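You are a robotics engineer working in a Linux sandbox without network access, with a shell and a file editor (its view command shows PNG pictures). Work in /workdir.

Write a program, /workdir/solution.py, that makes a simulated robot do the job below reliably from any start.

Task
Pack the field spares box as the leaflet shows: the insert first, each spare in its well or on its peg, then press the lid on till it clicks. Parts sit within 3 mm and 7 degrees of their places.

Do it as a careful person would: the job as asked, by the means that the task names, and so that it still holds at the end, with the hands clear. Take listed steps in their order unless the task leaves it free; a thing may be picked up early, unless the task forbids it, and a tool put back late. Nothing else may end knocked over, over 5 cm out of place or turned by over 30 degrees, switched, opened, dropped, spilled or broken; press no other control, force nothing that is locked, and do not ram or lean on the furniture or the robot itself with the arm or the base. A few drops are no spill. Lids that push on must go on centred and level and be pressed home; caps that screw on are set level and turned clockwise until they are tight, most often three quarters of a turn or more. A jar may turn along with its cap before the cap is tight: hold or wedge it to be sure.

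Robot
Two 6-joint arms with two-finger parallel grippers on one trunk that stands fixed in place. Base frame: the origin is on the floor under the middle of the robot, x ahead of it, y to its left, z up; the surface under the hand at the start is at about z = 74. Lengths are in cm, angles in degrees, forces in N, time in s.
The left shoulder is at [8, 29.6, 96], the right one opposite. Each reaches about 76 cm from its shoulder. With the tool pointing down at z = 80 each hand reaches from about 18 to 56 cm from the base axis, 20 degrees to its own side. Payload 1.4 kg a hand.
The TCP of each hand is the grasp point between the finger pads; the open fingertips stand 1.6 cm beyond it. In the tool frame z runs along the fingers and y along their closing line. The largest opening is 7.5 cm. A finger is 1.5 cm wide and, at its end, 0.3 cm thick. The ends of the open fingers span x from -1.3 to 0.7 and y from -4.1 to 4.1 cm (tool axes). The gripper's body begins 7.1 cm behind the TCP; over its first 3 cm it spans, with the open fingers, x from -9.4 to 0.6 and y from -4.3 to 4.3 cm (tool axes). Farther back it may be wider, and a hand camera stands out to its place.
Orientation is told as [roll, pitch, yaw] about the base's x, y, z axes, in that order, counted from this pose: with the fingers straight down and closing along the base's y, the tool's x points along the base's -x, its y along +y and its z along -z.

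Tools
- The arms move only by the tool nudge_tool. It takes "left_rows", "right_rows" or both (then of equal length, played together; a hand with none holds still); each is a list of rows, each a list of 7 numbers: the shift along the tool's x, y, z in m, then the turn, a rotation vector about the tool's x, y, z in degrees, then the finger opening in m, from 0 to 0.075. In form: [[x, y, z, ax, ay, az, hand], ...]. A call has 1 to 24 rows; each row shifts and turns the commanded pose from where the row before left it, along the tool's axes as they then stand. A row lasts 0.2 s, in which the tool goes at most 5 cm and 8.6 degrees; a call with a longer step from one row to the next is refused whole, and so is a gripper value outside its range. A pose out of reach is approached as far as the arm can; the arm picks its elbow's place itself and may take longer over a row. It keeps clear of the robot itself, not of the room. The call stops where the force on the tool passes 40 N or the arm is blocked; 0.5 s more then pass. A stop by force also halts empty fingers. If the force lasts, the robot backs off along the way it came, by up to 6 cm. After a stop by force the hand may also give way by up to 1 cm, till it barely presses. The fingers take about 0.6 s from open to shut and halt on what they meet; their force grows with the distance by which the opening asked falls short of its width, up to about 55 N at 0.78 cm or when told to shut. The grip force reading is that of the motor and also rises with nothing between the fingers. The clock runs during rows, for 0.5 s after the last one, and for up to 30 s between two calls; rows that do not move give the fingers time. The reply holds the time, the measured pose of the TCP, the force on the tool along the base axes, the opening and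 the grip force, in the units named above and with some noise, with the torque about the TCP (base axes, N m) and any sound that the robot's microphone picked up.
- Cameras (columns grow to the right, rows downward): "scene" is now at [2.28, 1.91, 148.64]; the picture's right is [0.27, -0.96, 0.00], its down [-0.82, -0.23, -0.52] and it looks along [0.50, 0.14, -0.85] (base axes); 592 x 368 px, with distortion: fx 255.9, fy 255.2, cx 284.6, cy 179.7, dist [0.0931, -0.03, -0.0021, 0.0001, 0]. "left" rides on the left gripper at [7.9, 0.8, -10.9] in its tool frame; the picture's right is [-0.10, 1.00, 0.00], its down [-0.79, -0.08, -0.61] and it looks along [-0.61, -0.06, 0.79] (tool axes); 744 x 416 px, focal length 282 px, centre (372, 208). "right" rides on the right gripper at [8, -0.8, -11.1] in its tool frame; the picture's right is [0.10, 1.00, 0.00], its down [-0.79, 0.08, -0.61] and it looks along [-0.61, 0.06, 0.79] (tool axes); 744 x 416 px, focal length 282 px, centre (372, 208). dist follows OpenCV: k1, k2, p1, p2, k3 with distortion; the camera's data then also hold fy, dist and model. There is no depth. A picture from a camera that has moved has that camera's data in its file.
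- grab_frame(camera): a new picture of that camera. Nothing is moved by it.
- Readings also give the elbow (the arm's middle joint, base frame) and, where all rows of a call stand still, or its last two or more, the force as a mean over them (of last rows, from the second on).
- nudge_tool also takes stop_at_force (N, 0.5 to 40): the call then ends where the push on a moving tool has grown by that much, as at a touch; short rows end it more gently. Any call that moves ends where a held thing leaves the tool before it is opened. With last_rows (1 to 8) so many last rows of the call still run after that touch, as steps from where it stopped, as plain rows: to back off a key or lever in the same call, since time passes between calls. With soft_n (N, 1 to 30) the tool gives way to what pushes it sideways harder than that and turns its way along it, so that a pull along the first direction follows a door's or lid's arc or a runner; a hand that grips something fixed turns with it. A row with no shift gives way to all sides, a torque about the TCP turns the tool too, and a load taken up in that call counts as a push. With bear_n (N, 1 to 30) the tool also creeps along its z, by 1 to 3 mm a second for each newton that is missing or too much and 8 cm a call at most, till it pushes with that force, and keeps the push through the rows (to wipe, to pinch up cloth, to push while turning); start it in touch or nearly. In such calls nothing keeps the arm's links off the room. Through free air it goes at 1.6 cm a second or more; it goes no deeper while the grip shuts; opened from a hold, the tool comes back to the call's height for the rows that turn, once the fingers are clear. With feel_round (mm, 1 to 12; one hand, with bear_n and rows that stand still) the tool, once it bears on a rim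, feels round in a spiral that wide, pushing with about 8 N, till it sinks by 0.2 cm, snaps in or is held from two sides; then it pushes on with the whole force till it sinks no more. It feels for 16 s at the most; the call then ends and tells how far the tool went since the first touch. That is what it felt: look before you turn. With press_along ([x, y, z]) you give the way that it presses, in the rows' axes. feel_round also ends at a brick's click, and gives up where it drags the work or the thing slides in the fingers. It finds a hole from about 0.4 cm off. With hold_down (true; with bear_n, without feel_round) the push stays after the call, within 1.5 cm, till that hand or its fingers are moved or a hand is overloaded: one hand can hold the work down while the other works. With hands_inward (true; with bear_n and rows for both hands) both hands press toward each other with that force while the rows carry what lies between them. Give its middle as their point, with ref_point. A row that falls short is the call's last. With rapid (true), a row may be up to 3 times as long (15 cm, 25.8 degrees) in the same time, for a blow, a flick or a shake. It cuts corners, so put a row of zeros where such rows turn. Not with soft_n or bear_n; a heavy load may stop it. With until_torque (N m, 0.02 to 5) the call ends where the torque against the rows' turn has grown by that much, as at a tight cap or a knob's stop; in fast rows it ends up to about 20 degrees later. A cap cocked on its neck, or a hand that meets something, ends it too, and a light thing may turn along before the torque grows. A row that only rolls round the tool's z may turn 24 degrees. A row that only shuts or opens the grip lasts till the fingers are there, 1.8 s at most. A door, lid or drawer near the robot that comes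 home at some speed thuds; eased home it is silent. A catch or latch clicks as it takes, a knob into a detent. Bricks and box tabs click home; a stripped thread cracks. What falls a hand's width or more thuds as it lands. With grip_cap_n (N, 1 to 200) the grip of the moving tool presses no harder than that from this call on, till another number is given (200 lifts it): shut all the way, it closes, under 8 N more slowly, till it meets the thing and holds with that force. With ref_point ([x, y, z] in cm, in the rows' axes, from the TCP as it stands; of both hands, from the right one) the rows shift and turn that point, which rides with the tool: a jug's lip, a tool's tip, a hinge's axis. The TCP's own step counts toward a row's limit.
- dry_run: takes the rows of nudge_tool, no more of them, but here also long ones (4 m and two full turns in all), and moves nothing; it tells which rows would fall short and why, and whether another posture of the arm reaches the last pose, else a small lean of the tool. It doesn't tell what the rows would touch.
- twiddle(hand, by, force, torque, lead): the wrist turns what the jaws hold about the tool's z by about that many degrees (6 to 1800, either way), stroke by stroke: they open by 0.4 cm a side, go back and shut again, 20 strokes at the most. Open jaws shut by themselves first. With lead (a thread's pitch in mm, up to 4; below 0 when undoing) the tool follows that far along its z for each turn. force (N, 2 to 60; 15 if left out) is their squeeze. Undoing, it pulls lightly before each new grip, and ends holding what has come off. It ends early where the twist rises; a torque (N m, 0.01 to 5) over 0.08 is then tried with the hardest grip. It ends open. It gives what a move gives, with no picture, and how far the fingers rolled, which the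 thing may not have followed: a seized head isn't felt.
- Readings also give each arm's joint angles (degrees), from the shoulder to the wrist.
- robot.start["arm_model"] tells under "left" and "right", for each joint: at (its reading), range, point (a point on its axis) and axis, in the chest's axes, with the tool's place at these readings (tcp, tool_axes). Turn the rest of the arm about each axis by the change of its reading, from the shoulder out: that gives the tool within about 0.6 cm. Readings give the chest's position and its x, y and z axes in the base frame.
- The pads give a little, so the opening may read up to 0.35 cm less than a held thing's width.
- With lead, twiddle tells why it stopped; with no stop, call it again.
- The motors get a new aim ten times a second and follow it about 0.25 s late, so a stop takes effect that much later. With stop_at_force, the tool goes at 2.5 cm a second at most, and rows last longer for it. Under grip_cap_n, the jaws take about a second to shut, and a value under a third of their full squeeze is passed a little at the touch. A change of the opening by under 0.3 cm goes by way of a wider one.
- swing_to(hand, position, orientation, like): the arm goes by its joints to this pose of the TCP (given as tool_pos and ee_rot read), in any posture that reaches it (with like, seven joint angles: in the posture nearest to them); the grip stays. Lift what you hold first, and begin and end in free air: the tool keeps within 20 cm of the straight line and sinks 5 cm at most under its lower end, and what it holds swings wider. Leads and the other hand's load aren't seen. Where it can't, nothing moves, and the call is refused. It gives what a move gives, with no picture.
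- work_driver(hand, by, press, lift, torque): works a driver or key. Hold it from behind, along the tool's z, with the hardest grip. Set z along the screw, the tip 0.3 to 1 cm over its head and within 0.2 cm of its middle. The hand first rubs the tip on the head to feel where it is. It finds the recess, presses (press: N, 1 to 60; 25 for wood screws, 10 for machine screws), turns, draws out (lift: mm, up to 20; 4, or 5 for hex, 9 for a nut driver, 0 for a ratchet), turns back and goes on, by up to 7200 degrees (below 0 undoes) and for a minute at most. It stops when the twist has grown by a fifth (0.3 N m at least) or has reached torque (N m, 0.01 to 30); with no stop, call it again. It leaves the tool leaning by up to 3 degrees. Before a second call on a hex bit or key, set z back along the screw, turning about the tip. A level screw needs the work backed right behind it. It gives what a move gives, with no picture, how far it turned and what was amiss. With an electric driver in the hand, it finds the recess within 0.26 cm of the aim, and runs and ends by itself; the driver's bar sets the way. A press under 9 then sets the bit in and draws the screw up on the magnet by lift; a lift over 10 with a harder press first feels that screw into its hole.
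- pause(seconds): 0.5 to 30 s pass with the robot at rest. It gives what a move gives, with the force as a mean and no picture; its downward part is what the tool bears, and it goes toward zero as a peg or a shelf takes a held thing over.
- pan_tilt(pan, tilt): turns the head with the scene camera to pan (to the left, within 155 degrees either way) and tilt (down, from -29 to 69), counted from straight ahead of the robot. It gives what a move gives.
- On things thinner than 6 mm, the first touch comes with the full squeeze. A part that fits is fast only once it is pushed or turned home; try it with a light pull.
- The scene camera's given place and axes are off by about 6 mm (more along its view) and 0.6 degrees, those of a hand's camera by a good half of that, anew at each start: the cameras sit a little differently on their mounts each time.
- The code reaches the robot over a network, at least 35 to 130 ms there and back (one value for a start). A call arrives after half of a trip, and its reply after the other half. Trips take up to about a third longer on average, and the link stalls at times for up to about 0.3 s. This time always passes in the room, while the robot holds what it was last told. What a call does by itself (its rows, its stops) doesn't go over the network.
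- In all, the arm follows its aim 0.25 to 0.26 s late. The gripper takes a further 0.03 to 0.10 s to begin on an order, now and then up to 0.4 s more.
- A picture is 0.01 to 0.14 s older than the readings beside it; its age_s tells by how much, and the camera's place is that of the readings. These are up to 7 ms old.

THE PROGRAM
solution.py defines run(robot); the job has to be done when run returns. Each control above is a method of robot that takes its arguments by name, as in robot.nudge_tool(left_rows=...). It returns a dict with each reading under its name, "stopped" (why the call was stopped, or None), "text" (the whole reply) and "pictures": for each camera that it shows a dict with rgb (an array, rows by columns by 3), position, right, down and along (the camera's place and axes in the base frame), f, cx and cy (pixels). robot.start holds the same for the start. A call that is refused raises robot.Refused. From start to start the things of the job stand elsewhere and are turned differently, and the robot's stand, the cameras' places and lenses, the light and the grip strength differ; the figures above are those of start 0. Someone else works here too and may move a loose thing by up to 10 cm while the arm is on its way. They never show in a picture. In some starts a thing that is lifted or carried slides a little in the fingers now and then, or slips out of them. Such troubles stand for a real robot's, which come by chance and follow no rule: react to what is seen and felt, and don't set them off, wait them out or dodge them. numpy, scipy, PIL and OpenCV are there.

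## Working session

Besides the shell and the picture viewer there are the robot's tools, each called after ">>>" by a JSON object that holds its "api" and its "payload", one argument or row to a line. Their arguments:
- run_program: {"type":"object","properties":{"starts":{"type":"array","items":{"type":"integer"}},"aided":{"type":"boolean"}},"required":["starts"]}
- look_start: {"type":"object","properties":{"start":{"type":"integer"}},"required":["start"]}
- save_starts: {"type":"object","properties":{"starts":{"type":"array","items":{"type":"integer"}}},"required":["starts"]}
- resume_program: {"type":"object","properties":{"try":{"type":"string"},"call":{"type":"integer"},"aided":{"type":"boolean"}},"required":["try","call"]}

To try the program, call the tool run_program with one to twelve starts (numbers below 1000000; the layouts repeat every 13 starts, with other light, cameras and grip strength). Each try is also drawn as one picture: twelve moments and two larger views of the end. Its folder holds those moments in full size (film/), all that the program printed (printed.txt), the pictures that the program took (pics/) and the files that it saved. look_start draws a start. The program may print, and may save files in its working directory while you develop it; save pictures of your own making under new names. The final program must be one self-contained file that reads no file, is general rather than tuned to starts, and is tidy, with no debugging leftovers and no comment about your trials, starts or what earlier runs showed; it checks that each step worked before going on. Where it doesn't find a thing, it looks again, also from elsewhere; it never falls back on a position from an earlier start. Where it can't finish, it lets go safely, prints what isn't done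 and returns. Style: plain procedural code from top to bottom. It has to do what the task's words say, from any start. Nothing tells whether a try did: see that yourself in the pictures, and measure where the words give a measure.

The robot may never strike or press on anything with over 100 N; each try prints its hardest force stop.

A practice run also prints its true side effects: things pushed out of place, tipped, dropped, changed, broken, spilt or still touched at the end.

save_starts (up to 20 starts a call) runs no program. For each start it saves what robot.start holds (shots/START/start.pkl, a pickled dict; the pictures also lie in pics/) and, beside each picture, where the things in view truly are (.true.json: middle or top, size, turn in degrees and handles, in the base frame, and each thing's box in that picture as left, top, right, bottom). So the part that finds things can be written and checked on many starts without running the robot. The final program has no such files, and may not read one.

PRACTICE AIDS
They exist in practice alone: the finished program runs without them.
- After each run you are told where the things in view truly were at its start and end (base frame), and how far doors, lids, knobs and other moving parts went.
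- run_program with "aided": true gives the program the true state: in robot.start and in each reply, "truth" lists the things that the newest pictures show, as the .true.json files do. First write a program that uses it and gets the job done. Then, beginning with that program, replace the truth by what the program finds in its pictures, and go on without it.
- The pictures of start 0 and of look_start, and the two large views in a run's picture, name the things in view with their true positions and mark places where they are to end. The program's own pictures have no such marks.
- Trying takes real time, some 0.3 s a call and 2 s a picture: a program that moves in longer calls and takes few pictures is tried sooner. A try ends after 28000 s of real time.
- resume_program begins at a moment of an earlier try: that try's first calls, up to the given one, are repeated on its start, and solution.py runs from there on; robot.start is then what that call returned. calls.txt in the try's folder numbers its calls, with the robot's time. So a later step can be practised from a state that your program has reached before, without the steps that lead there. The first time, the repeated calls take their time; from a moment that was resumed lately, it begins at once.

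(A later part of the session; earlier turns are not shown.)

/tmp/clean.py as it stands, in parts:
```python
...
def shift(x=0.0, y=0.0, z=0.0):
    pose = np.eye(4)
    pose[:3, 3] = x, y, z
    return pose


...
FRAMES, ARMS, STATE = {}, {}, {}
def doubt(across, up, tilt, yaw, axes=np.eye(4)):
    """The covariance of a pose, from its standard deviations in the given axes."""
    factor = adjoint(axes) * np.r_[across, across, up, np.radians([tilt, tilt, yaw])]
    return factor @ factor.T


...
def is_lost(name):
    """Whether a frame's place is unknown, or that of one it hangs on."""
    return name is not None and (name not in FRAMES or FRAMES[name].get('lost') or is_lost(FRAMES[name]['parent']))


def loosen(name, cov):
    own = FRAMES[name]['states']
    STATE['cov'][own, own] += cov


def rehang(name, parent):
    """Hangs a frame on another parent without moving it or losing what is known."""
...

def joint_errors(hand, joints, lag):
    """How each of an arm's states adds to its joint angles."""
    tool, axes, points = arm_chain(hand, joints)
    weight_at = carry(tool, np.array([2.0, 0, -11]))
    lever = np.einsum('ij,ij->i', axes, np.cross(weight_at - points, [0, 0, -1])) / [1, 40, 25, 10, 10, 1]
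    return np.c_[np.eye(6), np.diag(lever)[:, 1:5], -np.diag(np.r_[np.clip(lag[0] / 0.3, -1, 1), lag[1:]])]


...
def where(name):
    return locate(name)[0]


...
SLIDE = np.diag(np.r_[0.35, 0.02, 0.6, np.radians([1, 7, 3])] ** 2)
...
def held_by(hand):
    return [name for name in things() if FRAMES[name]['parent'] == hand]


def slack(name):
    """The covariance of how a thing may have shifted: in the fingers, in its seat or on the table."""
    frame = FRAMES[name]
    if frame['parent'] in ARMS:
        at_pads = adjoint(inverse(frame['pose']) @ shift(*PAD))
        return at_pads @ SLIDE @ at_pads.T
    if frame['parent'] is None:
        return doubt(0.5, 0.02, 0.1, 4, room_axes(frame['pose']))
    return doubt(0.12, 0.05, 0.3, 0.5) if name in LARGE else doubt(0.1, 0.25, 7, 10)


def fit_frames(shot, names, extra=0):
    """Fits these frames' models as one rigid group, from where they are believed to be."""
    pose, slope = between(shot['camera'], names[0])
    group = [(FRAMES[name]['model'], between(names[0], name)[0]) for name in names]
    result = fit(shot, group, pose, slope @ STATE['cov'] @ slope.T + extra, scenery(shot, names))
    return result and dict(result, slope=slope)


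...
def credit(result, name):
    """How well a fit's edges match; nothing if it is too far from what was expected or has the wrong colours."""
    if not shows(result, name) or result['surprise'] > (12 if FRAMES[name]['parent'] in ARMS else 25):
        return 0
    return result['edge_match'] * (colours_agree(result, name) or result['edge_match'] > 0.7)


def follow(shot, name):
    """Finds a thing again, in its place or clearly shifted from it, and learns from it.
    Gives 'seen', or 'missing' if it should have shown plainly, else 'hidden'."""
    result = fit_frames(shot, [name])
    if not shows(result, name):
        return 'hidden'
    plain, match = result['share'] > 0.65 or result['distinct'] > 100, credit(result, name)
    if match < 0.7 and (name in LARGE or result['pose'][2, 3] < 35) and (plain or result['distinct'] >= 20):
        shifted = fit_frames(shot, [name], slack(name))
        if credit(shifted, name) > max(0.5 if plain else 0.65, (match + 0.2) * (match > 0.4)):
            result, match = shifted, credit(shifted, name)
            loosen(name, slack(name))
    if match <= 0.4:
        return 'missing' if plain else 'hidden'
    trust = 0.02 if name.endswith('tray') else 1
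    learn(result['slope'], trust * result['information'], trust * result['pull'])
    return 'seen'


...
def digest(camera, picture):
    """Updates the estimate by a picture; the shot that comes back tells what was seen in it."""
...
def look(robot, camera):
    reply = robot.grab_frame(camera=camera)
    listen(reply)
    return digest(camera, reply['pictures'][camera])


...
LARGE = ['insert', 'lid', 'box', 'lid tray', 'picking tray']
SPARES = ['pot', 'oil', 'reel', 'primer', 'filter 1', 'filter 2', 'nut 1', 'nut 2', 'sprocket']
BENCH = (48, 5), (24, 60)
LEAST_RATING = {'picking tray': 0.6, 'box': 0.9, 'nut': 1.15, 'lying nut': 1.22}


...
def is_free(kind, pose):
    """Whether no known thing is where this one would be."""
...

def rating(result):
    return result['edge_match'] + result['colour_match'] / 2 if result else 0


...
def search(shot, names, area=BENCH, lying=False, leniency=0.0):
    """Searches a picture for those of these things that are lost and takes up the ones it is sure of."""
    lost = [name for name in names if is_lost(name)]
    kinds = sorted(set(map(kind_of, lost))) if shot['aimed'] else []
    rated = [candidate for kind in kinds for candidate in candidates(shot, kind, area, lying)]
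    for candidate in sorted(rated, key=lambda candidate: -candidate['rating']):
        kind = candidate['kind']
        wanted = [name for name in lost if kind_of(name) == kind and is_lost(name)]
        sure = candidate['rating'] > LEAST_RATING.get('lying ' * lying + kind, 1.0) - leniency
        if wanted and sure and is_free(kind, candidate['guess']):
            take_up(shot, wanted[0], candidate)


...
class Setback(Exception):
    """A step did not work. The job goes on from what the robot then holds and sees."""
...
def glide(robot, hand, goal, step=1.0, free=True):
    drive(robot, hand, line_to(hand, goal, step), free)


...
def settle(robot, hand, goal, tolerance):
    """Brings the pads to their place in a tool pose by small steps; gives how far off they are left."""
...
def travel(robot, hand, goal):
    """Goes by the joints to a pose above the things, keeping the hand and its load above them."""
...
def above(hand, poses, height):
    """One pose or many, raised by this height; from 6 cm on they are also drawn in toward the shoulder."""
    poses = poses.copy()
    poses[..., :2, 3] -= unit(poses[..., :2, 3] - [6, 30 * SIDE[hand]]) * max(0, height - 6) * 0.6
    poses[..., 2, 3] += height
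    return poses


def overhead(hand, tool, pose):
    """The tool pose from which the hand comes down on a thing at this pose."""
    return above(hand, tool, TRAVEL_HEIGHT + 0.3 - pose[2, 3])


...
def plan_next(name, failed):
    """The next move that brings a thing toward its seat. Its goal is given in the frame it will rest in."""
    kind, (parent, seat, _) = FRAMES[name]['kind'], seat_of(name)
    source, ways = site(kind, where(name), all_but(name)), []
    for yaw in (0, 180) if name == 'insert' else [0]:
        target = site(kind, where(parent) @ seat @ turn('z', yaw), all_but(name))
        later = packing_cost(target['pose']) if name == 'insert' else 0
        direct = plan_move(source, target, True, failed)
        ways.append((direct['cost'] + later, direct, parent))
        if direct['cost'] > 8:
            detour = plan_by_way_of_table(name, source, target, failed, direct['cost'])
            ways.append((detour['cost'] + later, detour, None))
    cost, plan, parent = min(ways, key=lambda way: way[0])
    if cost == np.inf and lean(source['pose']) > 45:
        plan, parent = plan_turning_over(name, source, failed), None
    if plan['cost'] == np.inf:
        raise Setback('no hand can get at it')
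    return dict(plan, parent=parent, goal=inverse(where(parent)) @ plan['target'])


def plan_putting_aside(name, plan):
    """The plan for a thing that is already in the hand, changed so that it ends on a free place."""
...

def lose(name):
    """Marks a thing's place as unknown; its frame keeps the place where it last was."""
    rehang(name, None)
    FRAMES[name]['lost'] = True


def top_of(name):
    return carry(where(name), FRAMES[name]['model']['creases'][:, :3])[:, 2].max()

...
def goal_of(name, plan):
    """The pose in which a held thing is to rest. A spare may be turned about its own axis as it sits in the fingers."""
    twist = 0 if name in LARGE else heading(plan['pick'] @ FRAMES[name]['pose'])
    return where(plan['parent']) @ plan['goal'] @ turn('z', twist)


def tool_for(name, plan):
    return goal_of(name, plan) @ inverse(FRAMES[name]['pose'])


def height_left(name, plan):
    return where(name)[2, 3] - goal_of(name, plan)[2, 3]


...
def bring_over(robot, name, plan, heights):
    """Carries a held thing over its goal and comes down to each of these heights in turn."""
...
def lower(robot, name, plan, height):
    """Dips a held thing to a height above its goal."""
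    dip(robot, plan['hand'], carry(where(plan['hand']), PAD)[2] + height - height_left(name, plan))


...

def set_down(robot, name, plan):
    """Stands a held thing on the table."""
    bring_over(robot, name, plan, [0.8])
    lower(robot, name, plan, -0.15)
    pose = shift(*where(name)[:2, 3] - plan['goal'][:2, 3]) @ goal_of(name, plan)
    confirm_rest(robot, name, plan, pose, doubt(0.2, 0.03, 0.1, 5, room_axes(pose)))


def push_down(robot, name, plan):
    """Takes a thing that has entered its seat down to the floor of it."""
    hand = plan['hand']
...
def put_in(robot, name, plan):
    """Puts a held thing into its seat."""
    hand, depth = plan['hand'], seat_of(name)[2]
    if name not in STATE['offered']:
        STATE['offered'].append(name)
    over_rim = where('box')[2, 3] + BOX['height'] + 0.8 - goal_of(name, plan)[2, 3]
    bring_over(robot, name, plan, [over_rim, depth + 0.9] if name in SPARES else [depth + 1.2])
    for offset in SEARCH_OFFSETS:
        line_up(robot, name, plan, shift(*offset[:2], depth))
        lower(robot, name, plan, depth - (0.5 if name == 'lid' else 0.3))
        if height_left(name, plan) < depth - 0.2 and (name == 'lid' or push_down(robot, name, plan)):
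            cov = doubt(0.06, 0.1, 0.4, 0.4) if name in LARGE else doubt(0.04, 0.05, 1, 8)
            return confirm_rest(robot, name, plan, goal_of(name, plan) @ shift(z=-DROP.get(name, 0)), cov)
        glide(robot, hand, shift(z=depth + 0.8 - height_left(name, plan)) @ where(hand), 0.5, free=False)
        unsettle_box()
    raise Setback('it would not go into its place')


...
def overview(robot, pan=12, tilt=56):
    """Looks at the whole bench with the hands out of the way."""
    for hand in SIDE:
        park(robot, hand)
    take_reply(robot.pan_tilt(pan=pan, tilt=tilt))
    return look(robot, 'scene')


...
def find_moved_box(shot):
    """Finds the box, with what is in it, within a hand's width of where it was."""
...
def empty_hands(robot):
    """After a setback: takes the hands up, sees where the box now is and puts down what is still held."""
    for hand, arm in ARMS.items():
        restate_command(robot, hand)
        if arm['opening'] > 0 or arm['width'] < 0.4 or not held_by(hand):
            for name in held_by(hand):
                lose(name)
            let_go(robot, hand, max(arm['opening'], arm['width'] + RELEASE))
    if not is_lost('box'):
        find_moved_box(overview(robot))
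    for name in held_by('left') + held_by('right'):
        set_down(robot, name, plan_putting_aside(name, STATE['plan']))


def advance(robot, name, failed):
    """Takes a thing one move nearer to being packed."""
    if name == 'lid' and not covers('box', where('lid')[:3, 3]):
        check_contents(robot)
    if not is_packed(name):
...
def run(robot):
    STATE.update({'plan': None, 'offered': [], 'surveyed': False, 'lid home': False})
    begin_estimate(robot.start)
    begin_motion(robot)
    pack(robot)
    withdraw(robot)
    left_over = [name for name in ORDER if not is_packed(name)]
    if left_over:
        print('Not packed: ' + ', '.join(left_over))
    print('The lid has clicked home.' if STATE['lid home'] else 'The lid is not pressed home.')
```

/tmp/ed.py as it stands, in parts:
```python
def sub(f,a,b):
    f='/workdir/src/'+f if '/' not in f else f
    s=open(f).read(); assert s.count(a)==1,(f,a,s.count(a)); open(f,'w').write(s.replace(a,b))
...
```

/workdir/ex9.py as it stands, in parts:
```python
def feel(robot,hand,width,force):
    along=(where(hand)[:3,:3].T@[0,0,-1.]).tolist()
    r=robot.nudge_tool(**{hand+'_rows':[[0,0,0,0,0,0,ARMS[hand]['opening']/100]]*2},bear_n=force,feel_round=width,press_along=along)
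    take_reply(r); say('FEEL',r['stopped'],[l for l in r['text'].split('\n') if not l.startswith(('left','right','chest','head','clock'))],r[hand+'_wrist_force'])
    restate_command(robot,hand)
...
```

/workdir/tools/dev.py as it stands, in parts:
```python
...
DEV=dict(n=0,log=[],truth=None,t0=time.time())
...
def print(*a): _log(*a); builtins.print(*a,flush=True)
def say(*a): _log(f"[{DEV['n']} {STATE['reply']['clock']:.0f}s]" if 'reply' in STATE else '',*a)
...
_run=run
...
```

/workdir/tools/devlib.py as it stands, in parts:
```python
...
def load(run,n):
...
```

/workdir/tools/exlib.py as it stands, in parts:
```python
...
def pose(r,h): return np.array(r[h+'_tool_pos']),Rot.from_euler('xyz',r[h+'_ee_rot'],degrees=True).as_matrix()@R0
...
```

```bash
cd /workdir; sed -n 310,333p runs/037_start113/log.txt | cut -c1-220; echo; grep -B8 -A12 "Setback with the filter" runs/037_start114/log.txt | cut -c1-200; echo; grep -B8 -A8 "Setback" runs/037_start119/log.txt | cut -c1-200
```

```text
[653 991s] look left box:99/2 lid:109/1 ins:98/0 ree:96/1 oil:89/0 fil:63/1 fil:76/0
[653 991s] lined miss 0.51 [ 1.21 -0.03  2.78  0.06  0.26  0.04] lag [ 0.38  0.37 -0.62 -0.06  0.49 -0.33] 
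[653 991s] CHECKPOINT hover
[658 996s] dipped miss 0.57 [-1.46  0.24 -3.84  0.42  0.96 -0.07] lag [ 0.25  1.65 -0.6   0.05  0.45 -0.34] F [-2.4, 1.1, 0.9] 
[664 1000s] look left box:99/0 lid:109/3 ins:99/0 ree:97/2 oil:89/0 fil:75/2 fil:86/0
[664 1000s] pushed  [ 0.73 -0.07  0.    0.3   0.72  0.06] lag [ 0.17  2.72  0.88 -1.5   0.21  0.38] F [-1.6, 0.9, 5.9] true [45.7, 10.8] z74.7 yaw113.0 tilt1 | est [46.21 10.5  74.71] yaw167.5 tilt0.8
[664 1000s] release 0.7000000000000002
[667 1004s] creep 0.05 0.01
[668 1005s] creep 0.06 0.02
[669 1005s] creep 0.17 0.03
[670 1006s] creep 0.10 0.29
[671 1007s] creep 0.01 0.31
[672 1008s] creep -0.16 0.50
[673 1009s] creep -0.11 1.27
[674 1009s] creep -0.06 1.62
[675 1010s] creep -0.06 2.00
[677 1012s] look left lef:70/0 box:99/0 lid:109/0 ins:87/0 ree:87/1 oil:89/0 fil:75/0 fil?!:52/5 pri:95/0 nut:75/2
[677 1012s] rests [ 0.   -0.   -0.   -0.   -0.   -1.26] true [45.6, 10.8] z74.7 yaw113.0 tilt0 | est [46.15 10.55 74.71] yaw167.4 tilt0.0
Setback with the filter 2: it did not stay where it was put
[688 1027s] look scene box:88/3 lid:88/5 ins:56/0 ree:109/0 pot:87/0 oil:58/0 pri?!:37/0 spr:47/1 nut:69/0 nut?!:70/0
[692 1037s] look left lef:80/0 box:109/1 lid:109/0 ins:75/0 ree:99/2 pot:93/5 oil:99/0 fil?!:63/0 pri:95/0 spr?!:53/1 nut:86/0 nut:86/1
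[695 1053s] look left lef:80/0 box:109/1 lid:109/2 ins:84/2 pot:96/3 oil:99/1 pri:96/0 spr?!:40/2 nut:87/1
[695 1053s] ===== nut 1 right 53 0 cost 22.7 open 4.0 [72.19 -8.36 74.  ] -> None [38. -5. 74.]
[701 1069s] look right rig:70/1 spr?!:22/2 nut:99/2

[542 663s] CHECKPOINT done
[542 663s] ===== filter 2 right 8 0 cost 2.6 open 3.7 [ 38.5  -15.71  74.01] -> insert [34.91  6.38 74.66]
[549 680s] look right rig:70/0 box:99/1 ins:78/5 ree:99/1 oil:69/1 fil:89/1 spr:89/1
[551 682s] look right rig:70/0 box:99/3 ree:88/10 oil:79/1 fil:89/1
[556 687s] look right rig:70/0 box:99/0 oil:79/1 fil:89/0
[561 692s] grasp [-0.38 -0.59  0.83  0.03 -0.08  0.09] true [37.9, -15.1] z74.0 yaw-149.0 tilt0 | est [ 38.49 -15.72  74.  ] yaw-27.9 tilt0.0
[562 694s] gripped 1.38 1.5 21.3
[564 696s] TEXT stopped in row 5 (right hand): the held thing left the tool; the commanded pose is now the measured one ['stopped in row 5 (right hand): the held thing left the tool; the commanded pos
Setback with the filter 2: stopped in row 5 (right hand): the held thing left the tool; the commanded pose is now the measured one
[576 713s] look scene box:99/2 lid:98/12 ins:79/2 ree:99/0 pot:87/0 oil:67/0 fil:48/0 spr:78/1 nut:59/0 nut:69/0
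[580 723s] look right rig:80/0 box:89/1 ins:79/3 ree:99/1 oil:69/1 spr:89/2 nut:79/0
[580 723s] FOUND filter 2 1.02 true [39.0, -14.8] z73.9 yaw-46.0 tilt90 | est [ 38.27 -16.68  74.74] yaw134.3 tilt90.9
[580 723s] ===== filter 2 right 90 0 cost 7.8 open 3.7 [ 38.27 -16.68  74.74] -> None [ 26.12 -20.    74.74]
[583 749s] look right rig:70/0 box:89/3 ree:99/0 oil:68/0 fil:77/1
[585 752s] look right rig:70/0 box:99/2 ree:97/3 fil:79/1
[588 755s] look right rig:70/0 box:99/1 fil:79/4
[592 759s] grasp [-0.21 -0.91 -0.24 -1.1  -0.65  0.45] true [39.0, -14.8] z73.9 yaw-46.0 tilt90 | est [ 38.3  -16.69  74.73] yaw135.2 tilt91.1
[593 761s] gripped 1.38 1.5 20.1
[596 764s] look right box:99/4 ins:79/2 ree:99/0 oil:69/0 fil:89/0
[596 764s] lifted [-0.02 -0.79 -1.25  0.4  -0.16 -1.21] true [38.9, -14.8] z82.7 yaw-48.0 tilt90 | est [ 38.2  -16.72  83.54] yaw134.6 tilt90.8
[596 764s] CHECKPOINT held

[133 200s] look right rig:80/1 oil:89/1 nut:79/0
[133 200s] grasp [ 0.11 -0.26 -0.59  0.08  0.27  0.06] true [43.7, -22.5] z74.0 yaw-19.0 tilt0 | est [ 43.16 -22.37  73.97] yaw-7.0 tilt0.0
[134 204s] gripped 2.44 2.55 22.3
[137 207s] look right box:99/1 ins:89/6 ree:89/2 oil:89/0 nut:89/1
[137 207s] lifted [ 1.11  0.43  1.52  0.14 -0.34 -0.88] true [43.6, -22.6] z82.4 yaw-19.0 tilt0 | est [ 43.03 -22.41  82.36] yaw-7.6 tilt0.2
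[137 207s] CHECKPOINT held
[140 212s] look right oil:89/1 nut:99/5 nut:89/2
[141 212s] TEXT stopped in row 10 (right hand): the held thing left the tool; the commanded pose is now the measured one ['stopped in row 10 (right hand): the held thing left the tool; the commanded p
Setback with the oil: stopped in row 10 (right hand): the held thing left the tool; the commanded pose is now the measured one
[155 236s] look scene box:79/5 lid:99/2 ins:69/3 ree:79/0 pot:76/0 fil:48/0 fil:48/0 pri:79/0 spr:98/0 nut:69/0 nut:69/0
[159 246s] look right rig:80/2 box:109/3 ins:89/5 fil:78/1 nut:89/3 nut:79/1
[159 246s] FOUND oil 1.27 true [29.6, -9.0] z73.5 yaw-45.0 tilt90 | est [30.46 -7.25 75.29] yaw-44.5 tilt89.9
[159 246s] ===== oil left 90 0 cost 8.4 open 4.8 [30.46 -7.25 75.29] -> None [30.95 -5.   75.3 ]
[166 277s] look left lef:80/0 oil:89/3
[169 280s] look left lef:80/0 oil:89/4
[172 283s] look left lef:80/0 oil:89/1
[176 287s] grasp [-0.05 -0.64 -0.06 -0.3   0.31  0.15] true [29.6, -9.0] z73.5 yaw-45.0 tilt90 | est [30.48 -7.24 75.28] yaw-44.7 tilt90.5
```

```bash
cd /workdir; export OMP_NUM_THREADS=1 OPENBLAS_NUM_THREADS=1; cp -r src /tmp/src_037; cat > /tmp/e1.py <<'E'
exec(open('/tmp/ed.py').read())
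sub('e_seeing.py','''        return at_pads @ SLIDE @ at_pads.T
''','''        return at_pads @ SLIDE @ at_pads.T + doubt(0, 0, 0, 12 * (frame['kind'] == 'nut'))
''')
sub('e_seeing.py','''        shifted = fit_frames(shot, [name], slack(name))
        if credit(shifted, name) > max(0.5 if plain else 0.65, (match + 0.2) * (match > 0.4)):
            result, match = shifted, credit(shifted, name)
            shot['fits'][name] = result  # DEV
            loosen(name, slack(name))
''','''        may_slide_far = match <= 0.4 and name in SPARES and FRAMES[name]['parent'] in ARMS
        for scale, least in [(1, 0.5 if plain else 0.65)] + [(4, 0.7)] * may_slide_far:
            shifted = fit_frames(shot, [name], scale * slack(name))
            if credit(shifted, name) > max(least, (match + 0.2) * (match > 0.4)):
                result, match = shifted, credit(shifted, name)
                shot['fits'][name] = result  # DEV
                loosen(name, scale * slack(name))
                break
''')
sub('f_finding.py',"""'lying nut': 1.22}
""","""'lying nut': 1.22, 'lying sprocket': 1.3}
# Things are sought from this far ahead of the trunk's axis to this far from an arm's foot.
NEAREST, FARTHEST = 19, 76
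""")
sub('f_finding.py','''def rating(result):
''','''def worth_taking(pose, leniency):
    """Whether a place is within the arms' reach. One that no hand could get at counts only in a lenient search."""
    x, y, _ = place = pose[:3, 3]
    vain = not leniency and any(np.linalg.norm(place - other) < 2.5 for other in STATE['vain places'])
    return x > NEAREST and np.hypot(x - 6, abs(y) - 30) < FARTHEST and not vain


def rating(result):
''')
sub('f_finding.py','''        if wanted and sure and is_free(kind, candidate['guess']):
''','''        if wanted and sure and is_free(kind, candidate['guess']) and worth_taking(candidate['guess'], leniency):
''')
sub('h_plan.py','''    if plan['cost'] == np.inf:
        raise Setback('no hand can get at it')
''','''    if plan['cost'] == np.inf:
        STATE['vain places'].append(source['pose'][:3, 3])
        lose(name)
        raise Setback('no hand can get at it')
''')
sub('j_handle.py','''def lose(name):
    """Marks a thing's place as unknown; its frame keeps the place where it last was."""
    rehang(name, None)
    FRAMES[name]['lost'] = True


''','')
sub('c_filter.py','''def joint_errors(hand, joints, lag):
''','''def lose(name):
    """Marks a thing's place as unknown; its frame keeps the place where it last was."""
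    rehang(name, None)
    FRAMES[name]['lost'] = True


def joint_errors(hand, joints, lag):
''')
sub('j_handle.py','''def set_down(robot, name, plan):
    """Stands a held thing on the table."""
    bring_over(robot, name, plan, [0.8])
    lower(robot, name, plan, -0.15)
''','''def set_down(robot, name, plan):
    """Stands a held thing on the table. If it is not seen to sit right in the fingers, more of the way goes by feel."""
    hand = plan['hand']
    travel(robot, hand, overhead(hand, tool_for(name, plan), goal_of(name, plan)))
    height = 1.6 if look(robot, hand)['status'].get(name) == 'missing' else 0.8
    goal = above(hand, tool_for(name, plan), height)
    glide(robot, hand, goal)
    settle(robot, hand, goal, 0.3)
    lower(robot, name, plan, -0.15)
''')
sub('j_handle.py','''        if height_left(name, plan) < depth - 0.2 and (name == 'lid' or push_down(robot, name, plan)):
''','''        entered = height_left(name, plan) < depth - (0.28 if name in LARGE else 0.2)
        if entered and (name == 'lid' or push_down(robot, name, plan)):
''')
sub('k_job.py','''    """After a setback: takes the hands up, sees where the box now is and puts down what is still held."""
''','''    """After a setback: takes the hands up, puts down what is still held and sees where the box now is."""
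''')
sub('k_job.py','''    if not is_lost('box'):
        find_moved_box(overview(robot))
    for name in held_by('left') + held_by('right'):
        set_down(robot, name, plan_putting_aside(name, STATE['plan']))
''','''    for name in held_by('left') + held_by('right'):
        plan = STATE['plan']
        if look(robot, plan['hand'])['status'].get(plan['parent']) == 'missing':
            find_moved_box(overview(robot))
        set_down(robot, name, plan_putting_aside(name, plan))
    if not is_lost('box'):
        find_moved_box(overview(robot))
''')
sub('k_job.py',"""'offered': [], 'surveyed'""","""'offered': [], 'vain places': [], 'surveyed'""")
E
python3 /tmp/e1.py; tools/clean.sh /tmp/clean.py; awk 'length>120{print FILENAME": "FNR}' /tmp/clean.py; grep -n "STATE" tools/lib.py tools/devlib.py | head; python3 tools/ov.py 037_start116,645 037_start116,658
```

```text
2036 /tmp/clean.py
tools/lib.py:39:    f=fit(shot,group,pose,slope@STATE['cov']@slope.T,scenery(shot,names))
tools/lib.py:40:    if f: f.update(slope=slope,prior=slope@STATE['cov']@slope.T)
tools/lib.py:60:        if np.degrees(np.sqrt(np.trace((s@STATE['cov']@s.T)[3:,3:])))>1.2:
tools/devlib.py:4:    FRAMES.clear(); FRAMES.update(d['FRAMES']); ARMS.update(d['ARMS']); STATE.update(d['STATE'])
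tools/devlib.py:5:    c=np.zeros((STATES,STATES)); k=len(STATE['cov']); c[:k,:k]=STATE['cov']; STATE['cov']=cTraceback (most recent call last):
  File "/workdir/tools/ov.py", line 5, in <module>
    run,n=a.split(','); d=load(run,int(n)); shot=digest(d['camera'],d['picture'])
                                                 ~~~~~~^^^^^^^^^^^^^^^^^^^^^^^^^^
  File "/tmp/_lib.py", line 850, in digest
    shot['status'][name] = follow(shot, name)
                           ~~~~~~^^^^^^^^^^^^
  File "/tmp/_lib.py", line 804, in follow
    for scale, least in [(1, 0.5 if plain else 0.65)] + [(4, 0.7)] * may_slide_far:
                                                        ~~~~~~~~~~~^~~~~~~~~~~~~~~
TypeError: can't multiply sequence by non-int of type 'numpy.bool'
```

```bash
cd /workdir; export OMP_NUM_THREADS=1 OPENBLAS_NUM_THREADS=1; diff -r /tmp/src_037 src; ls runs | tail -3
```

```text
diff -r /tmp/src_037/c_filter.py src/c_filter.py
53a54,59
> def lose(name):
>     """Marks a thing's place as unknown; its frame keeps the place where it last was."""
>     rehang(name, None)
>     FRAMES[name]['lost'] = True
> 
> 
diff -r /tmp/src_037/e_seeing.py src/e_seeing.py
22c22
<         return at_pads @ SLIDE @ at_pads.T
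---
>         return at_pads @ SLIDE @ at_pads.T + doubt(0, 0, 0, 12 * (frame['kind'] == 'nut'))
64,68c64,71
<         shifted = fit_frames(shot, [name], slack(name))
<         if credit(shifted, name) > max(0.5 if plain else 0.65, (match + 0.2) * (match > 0.4)):
<             result, match = shifted, credit(shifted, name)
<             shot['fits'][name] = result  # DEV
<             loosen(name, slack(name))
---
>         may_slide_far = match <= 0.4 and name in SPARES and FRAMES[name]['parent'] in ARMS
>         for scale, least in [(1, 0.5 if plain else 0.65)] + [(4, 0.7)] * may_slide_far:
>             shifted = fit_frames(shot, [name], scale * slack(name))
>             if credit(shifted, name) > max(least, (match + 0.2) * (match > 0.4)):
>                 result, match = shifted, credit(shifted, name)
>                 shot['fits'][name] = result  # DEV
>                 loosen(name, scale * slack(name))
>                 break
diff -r /tmp/src_037/f_finding.py src/f_finding.py
6c6,8
< LEAST_RATING = {'picking tray': 0.6, 'box': 0.9, 'nut': 1.15, 'lying nut': 1.22}
---
> LEAST_RATING = {'picking tray': 0.6, 'box': 0.9, 'nut': 1.15, 'lying nut': 1.22, 'lying sprocket': 1.3}
> # Things are sought from this far ahead of the trunk's axis to this far from an arm's foot.
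> NEAREST, FARTHEST = 19, 76
91a94,100
> def worth_taking(pose, leniency):
>     """Whether a place is within the arms' reach. One that no hand could get at counts only in a lenient search."""
>     x, y, _ = place = pose[:3, 3]
>     vain = not leniency and any(np.linalg.norm(place - other) < 2.5 for other in STATE['vain places'])
>     return x > NEAREST and np.hypot(x - 6, abs(y) - 30) < FARTHEST and not vain
> 
> 
141c150
<         if wanted and sure and is_free(kind, candidate['guess']):
---
>         if wanted and sure and is_free(kind, candidate['guess']) and worth_taking(candidate['guess'], leniency):
diff -r /tmp/src_037/h_plan.py src/h_plan.py
267a268,269
>         STATE['vain places'].append(source['pose'][:3, 3])
>         lose(name)
diff -r /tmp/src_037/j_handle.py src/j_handle.py
11,16d10
< def lose(name):
<     """Marks a thing's place as unknown; its frame keeps the place where it last was."""
<     rehang(name, None)
<     FRAMES[name]['lost'] = True
< 
< 
210,211c204,210
<     """Stands a held thing on the table."""
<     bring_over(robot, name, plan, [0.8])
---
>     """Stands a held thing on the table. If it is not seen to sit right in the fingers, more of the way goes by feel."""
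>     hand = plan['hand']
>     travel(robot, hand, overhead(hand, tool_for(name, plan), goal_of(name, plan)))
>     height = 1.6 if look(robot, hand)['status'].get(name) == 'missing' else 0.8
>     goal = above(hand, tool_for(name, plan), height)
>     glide(robot, hand, goal)
>     settle(robot, hand, goal, 0.3)
240c239,240
<         if height_left(name, plan) < depth - 0.2 and (name == 'lid' or push_down(robot, name, plan)):
---
>         entered = height_left(name, plan) < depth - (0.28 if name in LARGE else 0.2)
>         if entered and (name == 'lid' or push_down(robot, name, plan)):
diff -r /tmp/src_037/k_job.py src/k_job.py
119c119
<     """After a setback: takes the hands up, sees where the box now is and puts down what is still held."""
---
>     """After a setback: takes the hands up, puts down what is still held and sees where the box now is."""
125a126,130
>     for name in held_by('left') + held_by('right'):
>         plan = STATE['plan']
>         if look(robot, plan['hand'])['status'].get(plan['parent']) == 'missing':
>             find_moved_box(overview(robot))
>         set_down(robot, name, plan_putting_aside(name, plan))
128,129d132
<     for name in held_by('left') + held_by('right'):
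<         set_down(robot, name, plan_putting_aside(name, STATE['plan']))
185c188
<     STATE.update({'plan': None, 'offered': [], 'surveyed': False, 'lid home': False})
---
>     STATE.update({'plan': None, 'offered': [], 'vain places': [], 'surveyed': False, 'lid home': False})
037_start117
037_start118
037_start119
```

```bash
cd /workdir; export OMP_NUM_THREADS=1 OPENBLAS_NUM_THREADS=1; cat > /tmp/e1.py <<'E'
exec(open('/tmp/ed.py').read())
sub('e_seeing.py','''        may_slide_far = match <= 0.4 and name in SPARES and FRAMES[name]['parent'] in ARMS
        for scale, least in [(1, 0.5 if plain else 0.65)] + [(4, 0.7)] * may_slide_far:
''','''        tries = [(1, 0.5 if plain else 0.65)]
        if match <= 0.4 and name in SPARES and FRAMES[name]['parent'] in ARMS:
            tries.append((4, 0.7))
        for scale, least in tries:
''')
E
python3 /tmp/e1.py; echo "STATE['vain places']=[]" >> tools/lib.py; tools/clean.sh /tmp/clean.py; awk 'length>120{print FILENAME": "FNR}' /tmp/clean.py; python3 tools/ov.py 037_start116,645 037_start116,658
cat > /tmp/t30.py <<'E'
exec(open('/workdir/tools/devlib.py').read())
for run,n,name in [('037_start113',32,'sprocket'),('037_start116',773,'sprocket'),('037_start113',38,'primer'),('037_start114',580,'filter 2'),('037_start119',159,'oil')]:
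    d=load(run,n); STATE['vain places']=[]; shot=digest(d['camera'],d['picture'])
    t=where(d['camera'])[:2,3]
    search(shot,[name],(t,(25,30)),True,0.12)
    print(run,n,name,'lost' if is_lost(name) else where(name)[:3,3])
E
python3 /tmp/t30.py
cat > tools/inject.py <<'E'
# ---- development only: false beliefs, to exercise the recovery paths
INJ=dict(on=False,done=set())
_follow=follow
def follow(shot,name):
    if INJ['on'] and name in('nut 1','filter 1','reel') and FRAMES[name]['parent'] in ARMS and name not in INJ['done']:
        INJ['seen']=INJ.get('seen',0)+1
        if INJ['seen']==2: FRAMES[name]['pose']=shift(z=-0.4)@FRAMES[name]['pose']; say('INJECT slid',name)
        if INJ['seen']>=2: return 'missing'
    return _follow(shot,name)
_confirm_rest=confirm_rest
def confirm_rest(robot,name,*a):
    if INJ.get('seen',0)>=2: INJ['done'].add(name)
    INJ['seen']=0
    return _confirm_rest(robot,name,*a)
_plan_move=plan_move
def plan_move(source,*a,**k):
    if INJ['on'] and source['kind']=='primer' and not STATE['vain places']: return dict(cost=np.inf)
    return _plan_move(source,*a,**k)
def main(robot):
    box=[t for t in DEV['truth'] if t['name']=='field spares box'][0]['centre']
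    INJ['on']=any(np.hypot(box[0]-x,box[1]-y)<0.3 for x,y in ((53.0,17.5),(54.1,15.2),(52.3,19.5)))
    print('inject',INJ['on']); _run(robot)
E
tools/mk.sh tools/dev.py tools/inject.py
```

```text
2038 /tmp/clean.py
037_start116,645 box:s e0.86 c1.0 s7 d53 sh0.20; insert:h e0.89 c0.9 s5 d28 sh0.10; pot:s e0.89 c1.0 s14 d43 sh0.47; sprocket:s e0.96 c0.9 s4 d44 sh1.00; nut 1:s e0.84 c1.0 s1 d41 sh0.54; nut 2:s e0.93 c1.0 s2 d51 sh0.71;
037_start116,658 sprocket:s e0.81 c0.8 s3 d31 sh0.92; nut 2:s e0.97 c1.0 s2 d49 sh0.71;
037_start113 32 sprocket lost
037_start116 773 sprocket lost
037_start113 38 primer [ 46.7  -22.33  75.09]
037_start114 580 filter 2 [ 38.26 -16.68  74.74]
037_start119 159 oil [30.46 -7.25 75.29]
2157 solution.py
```

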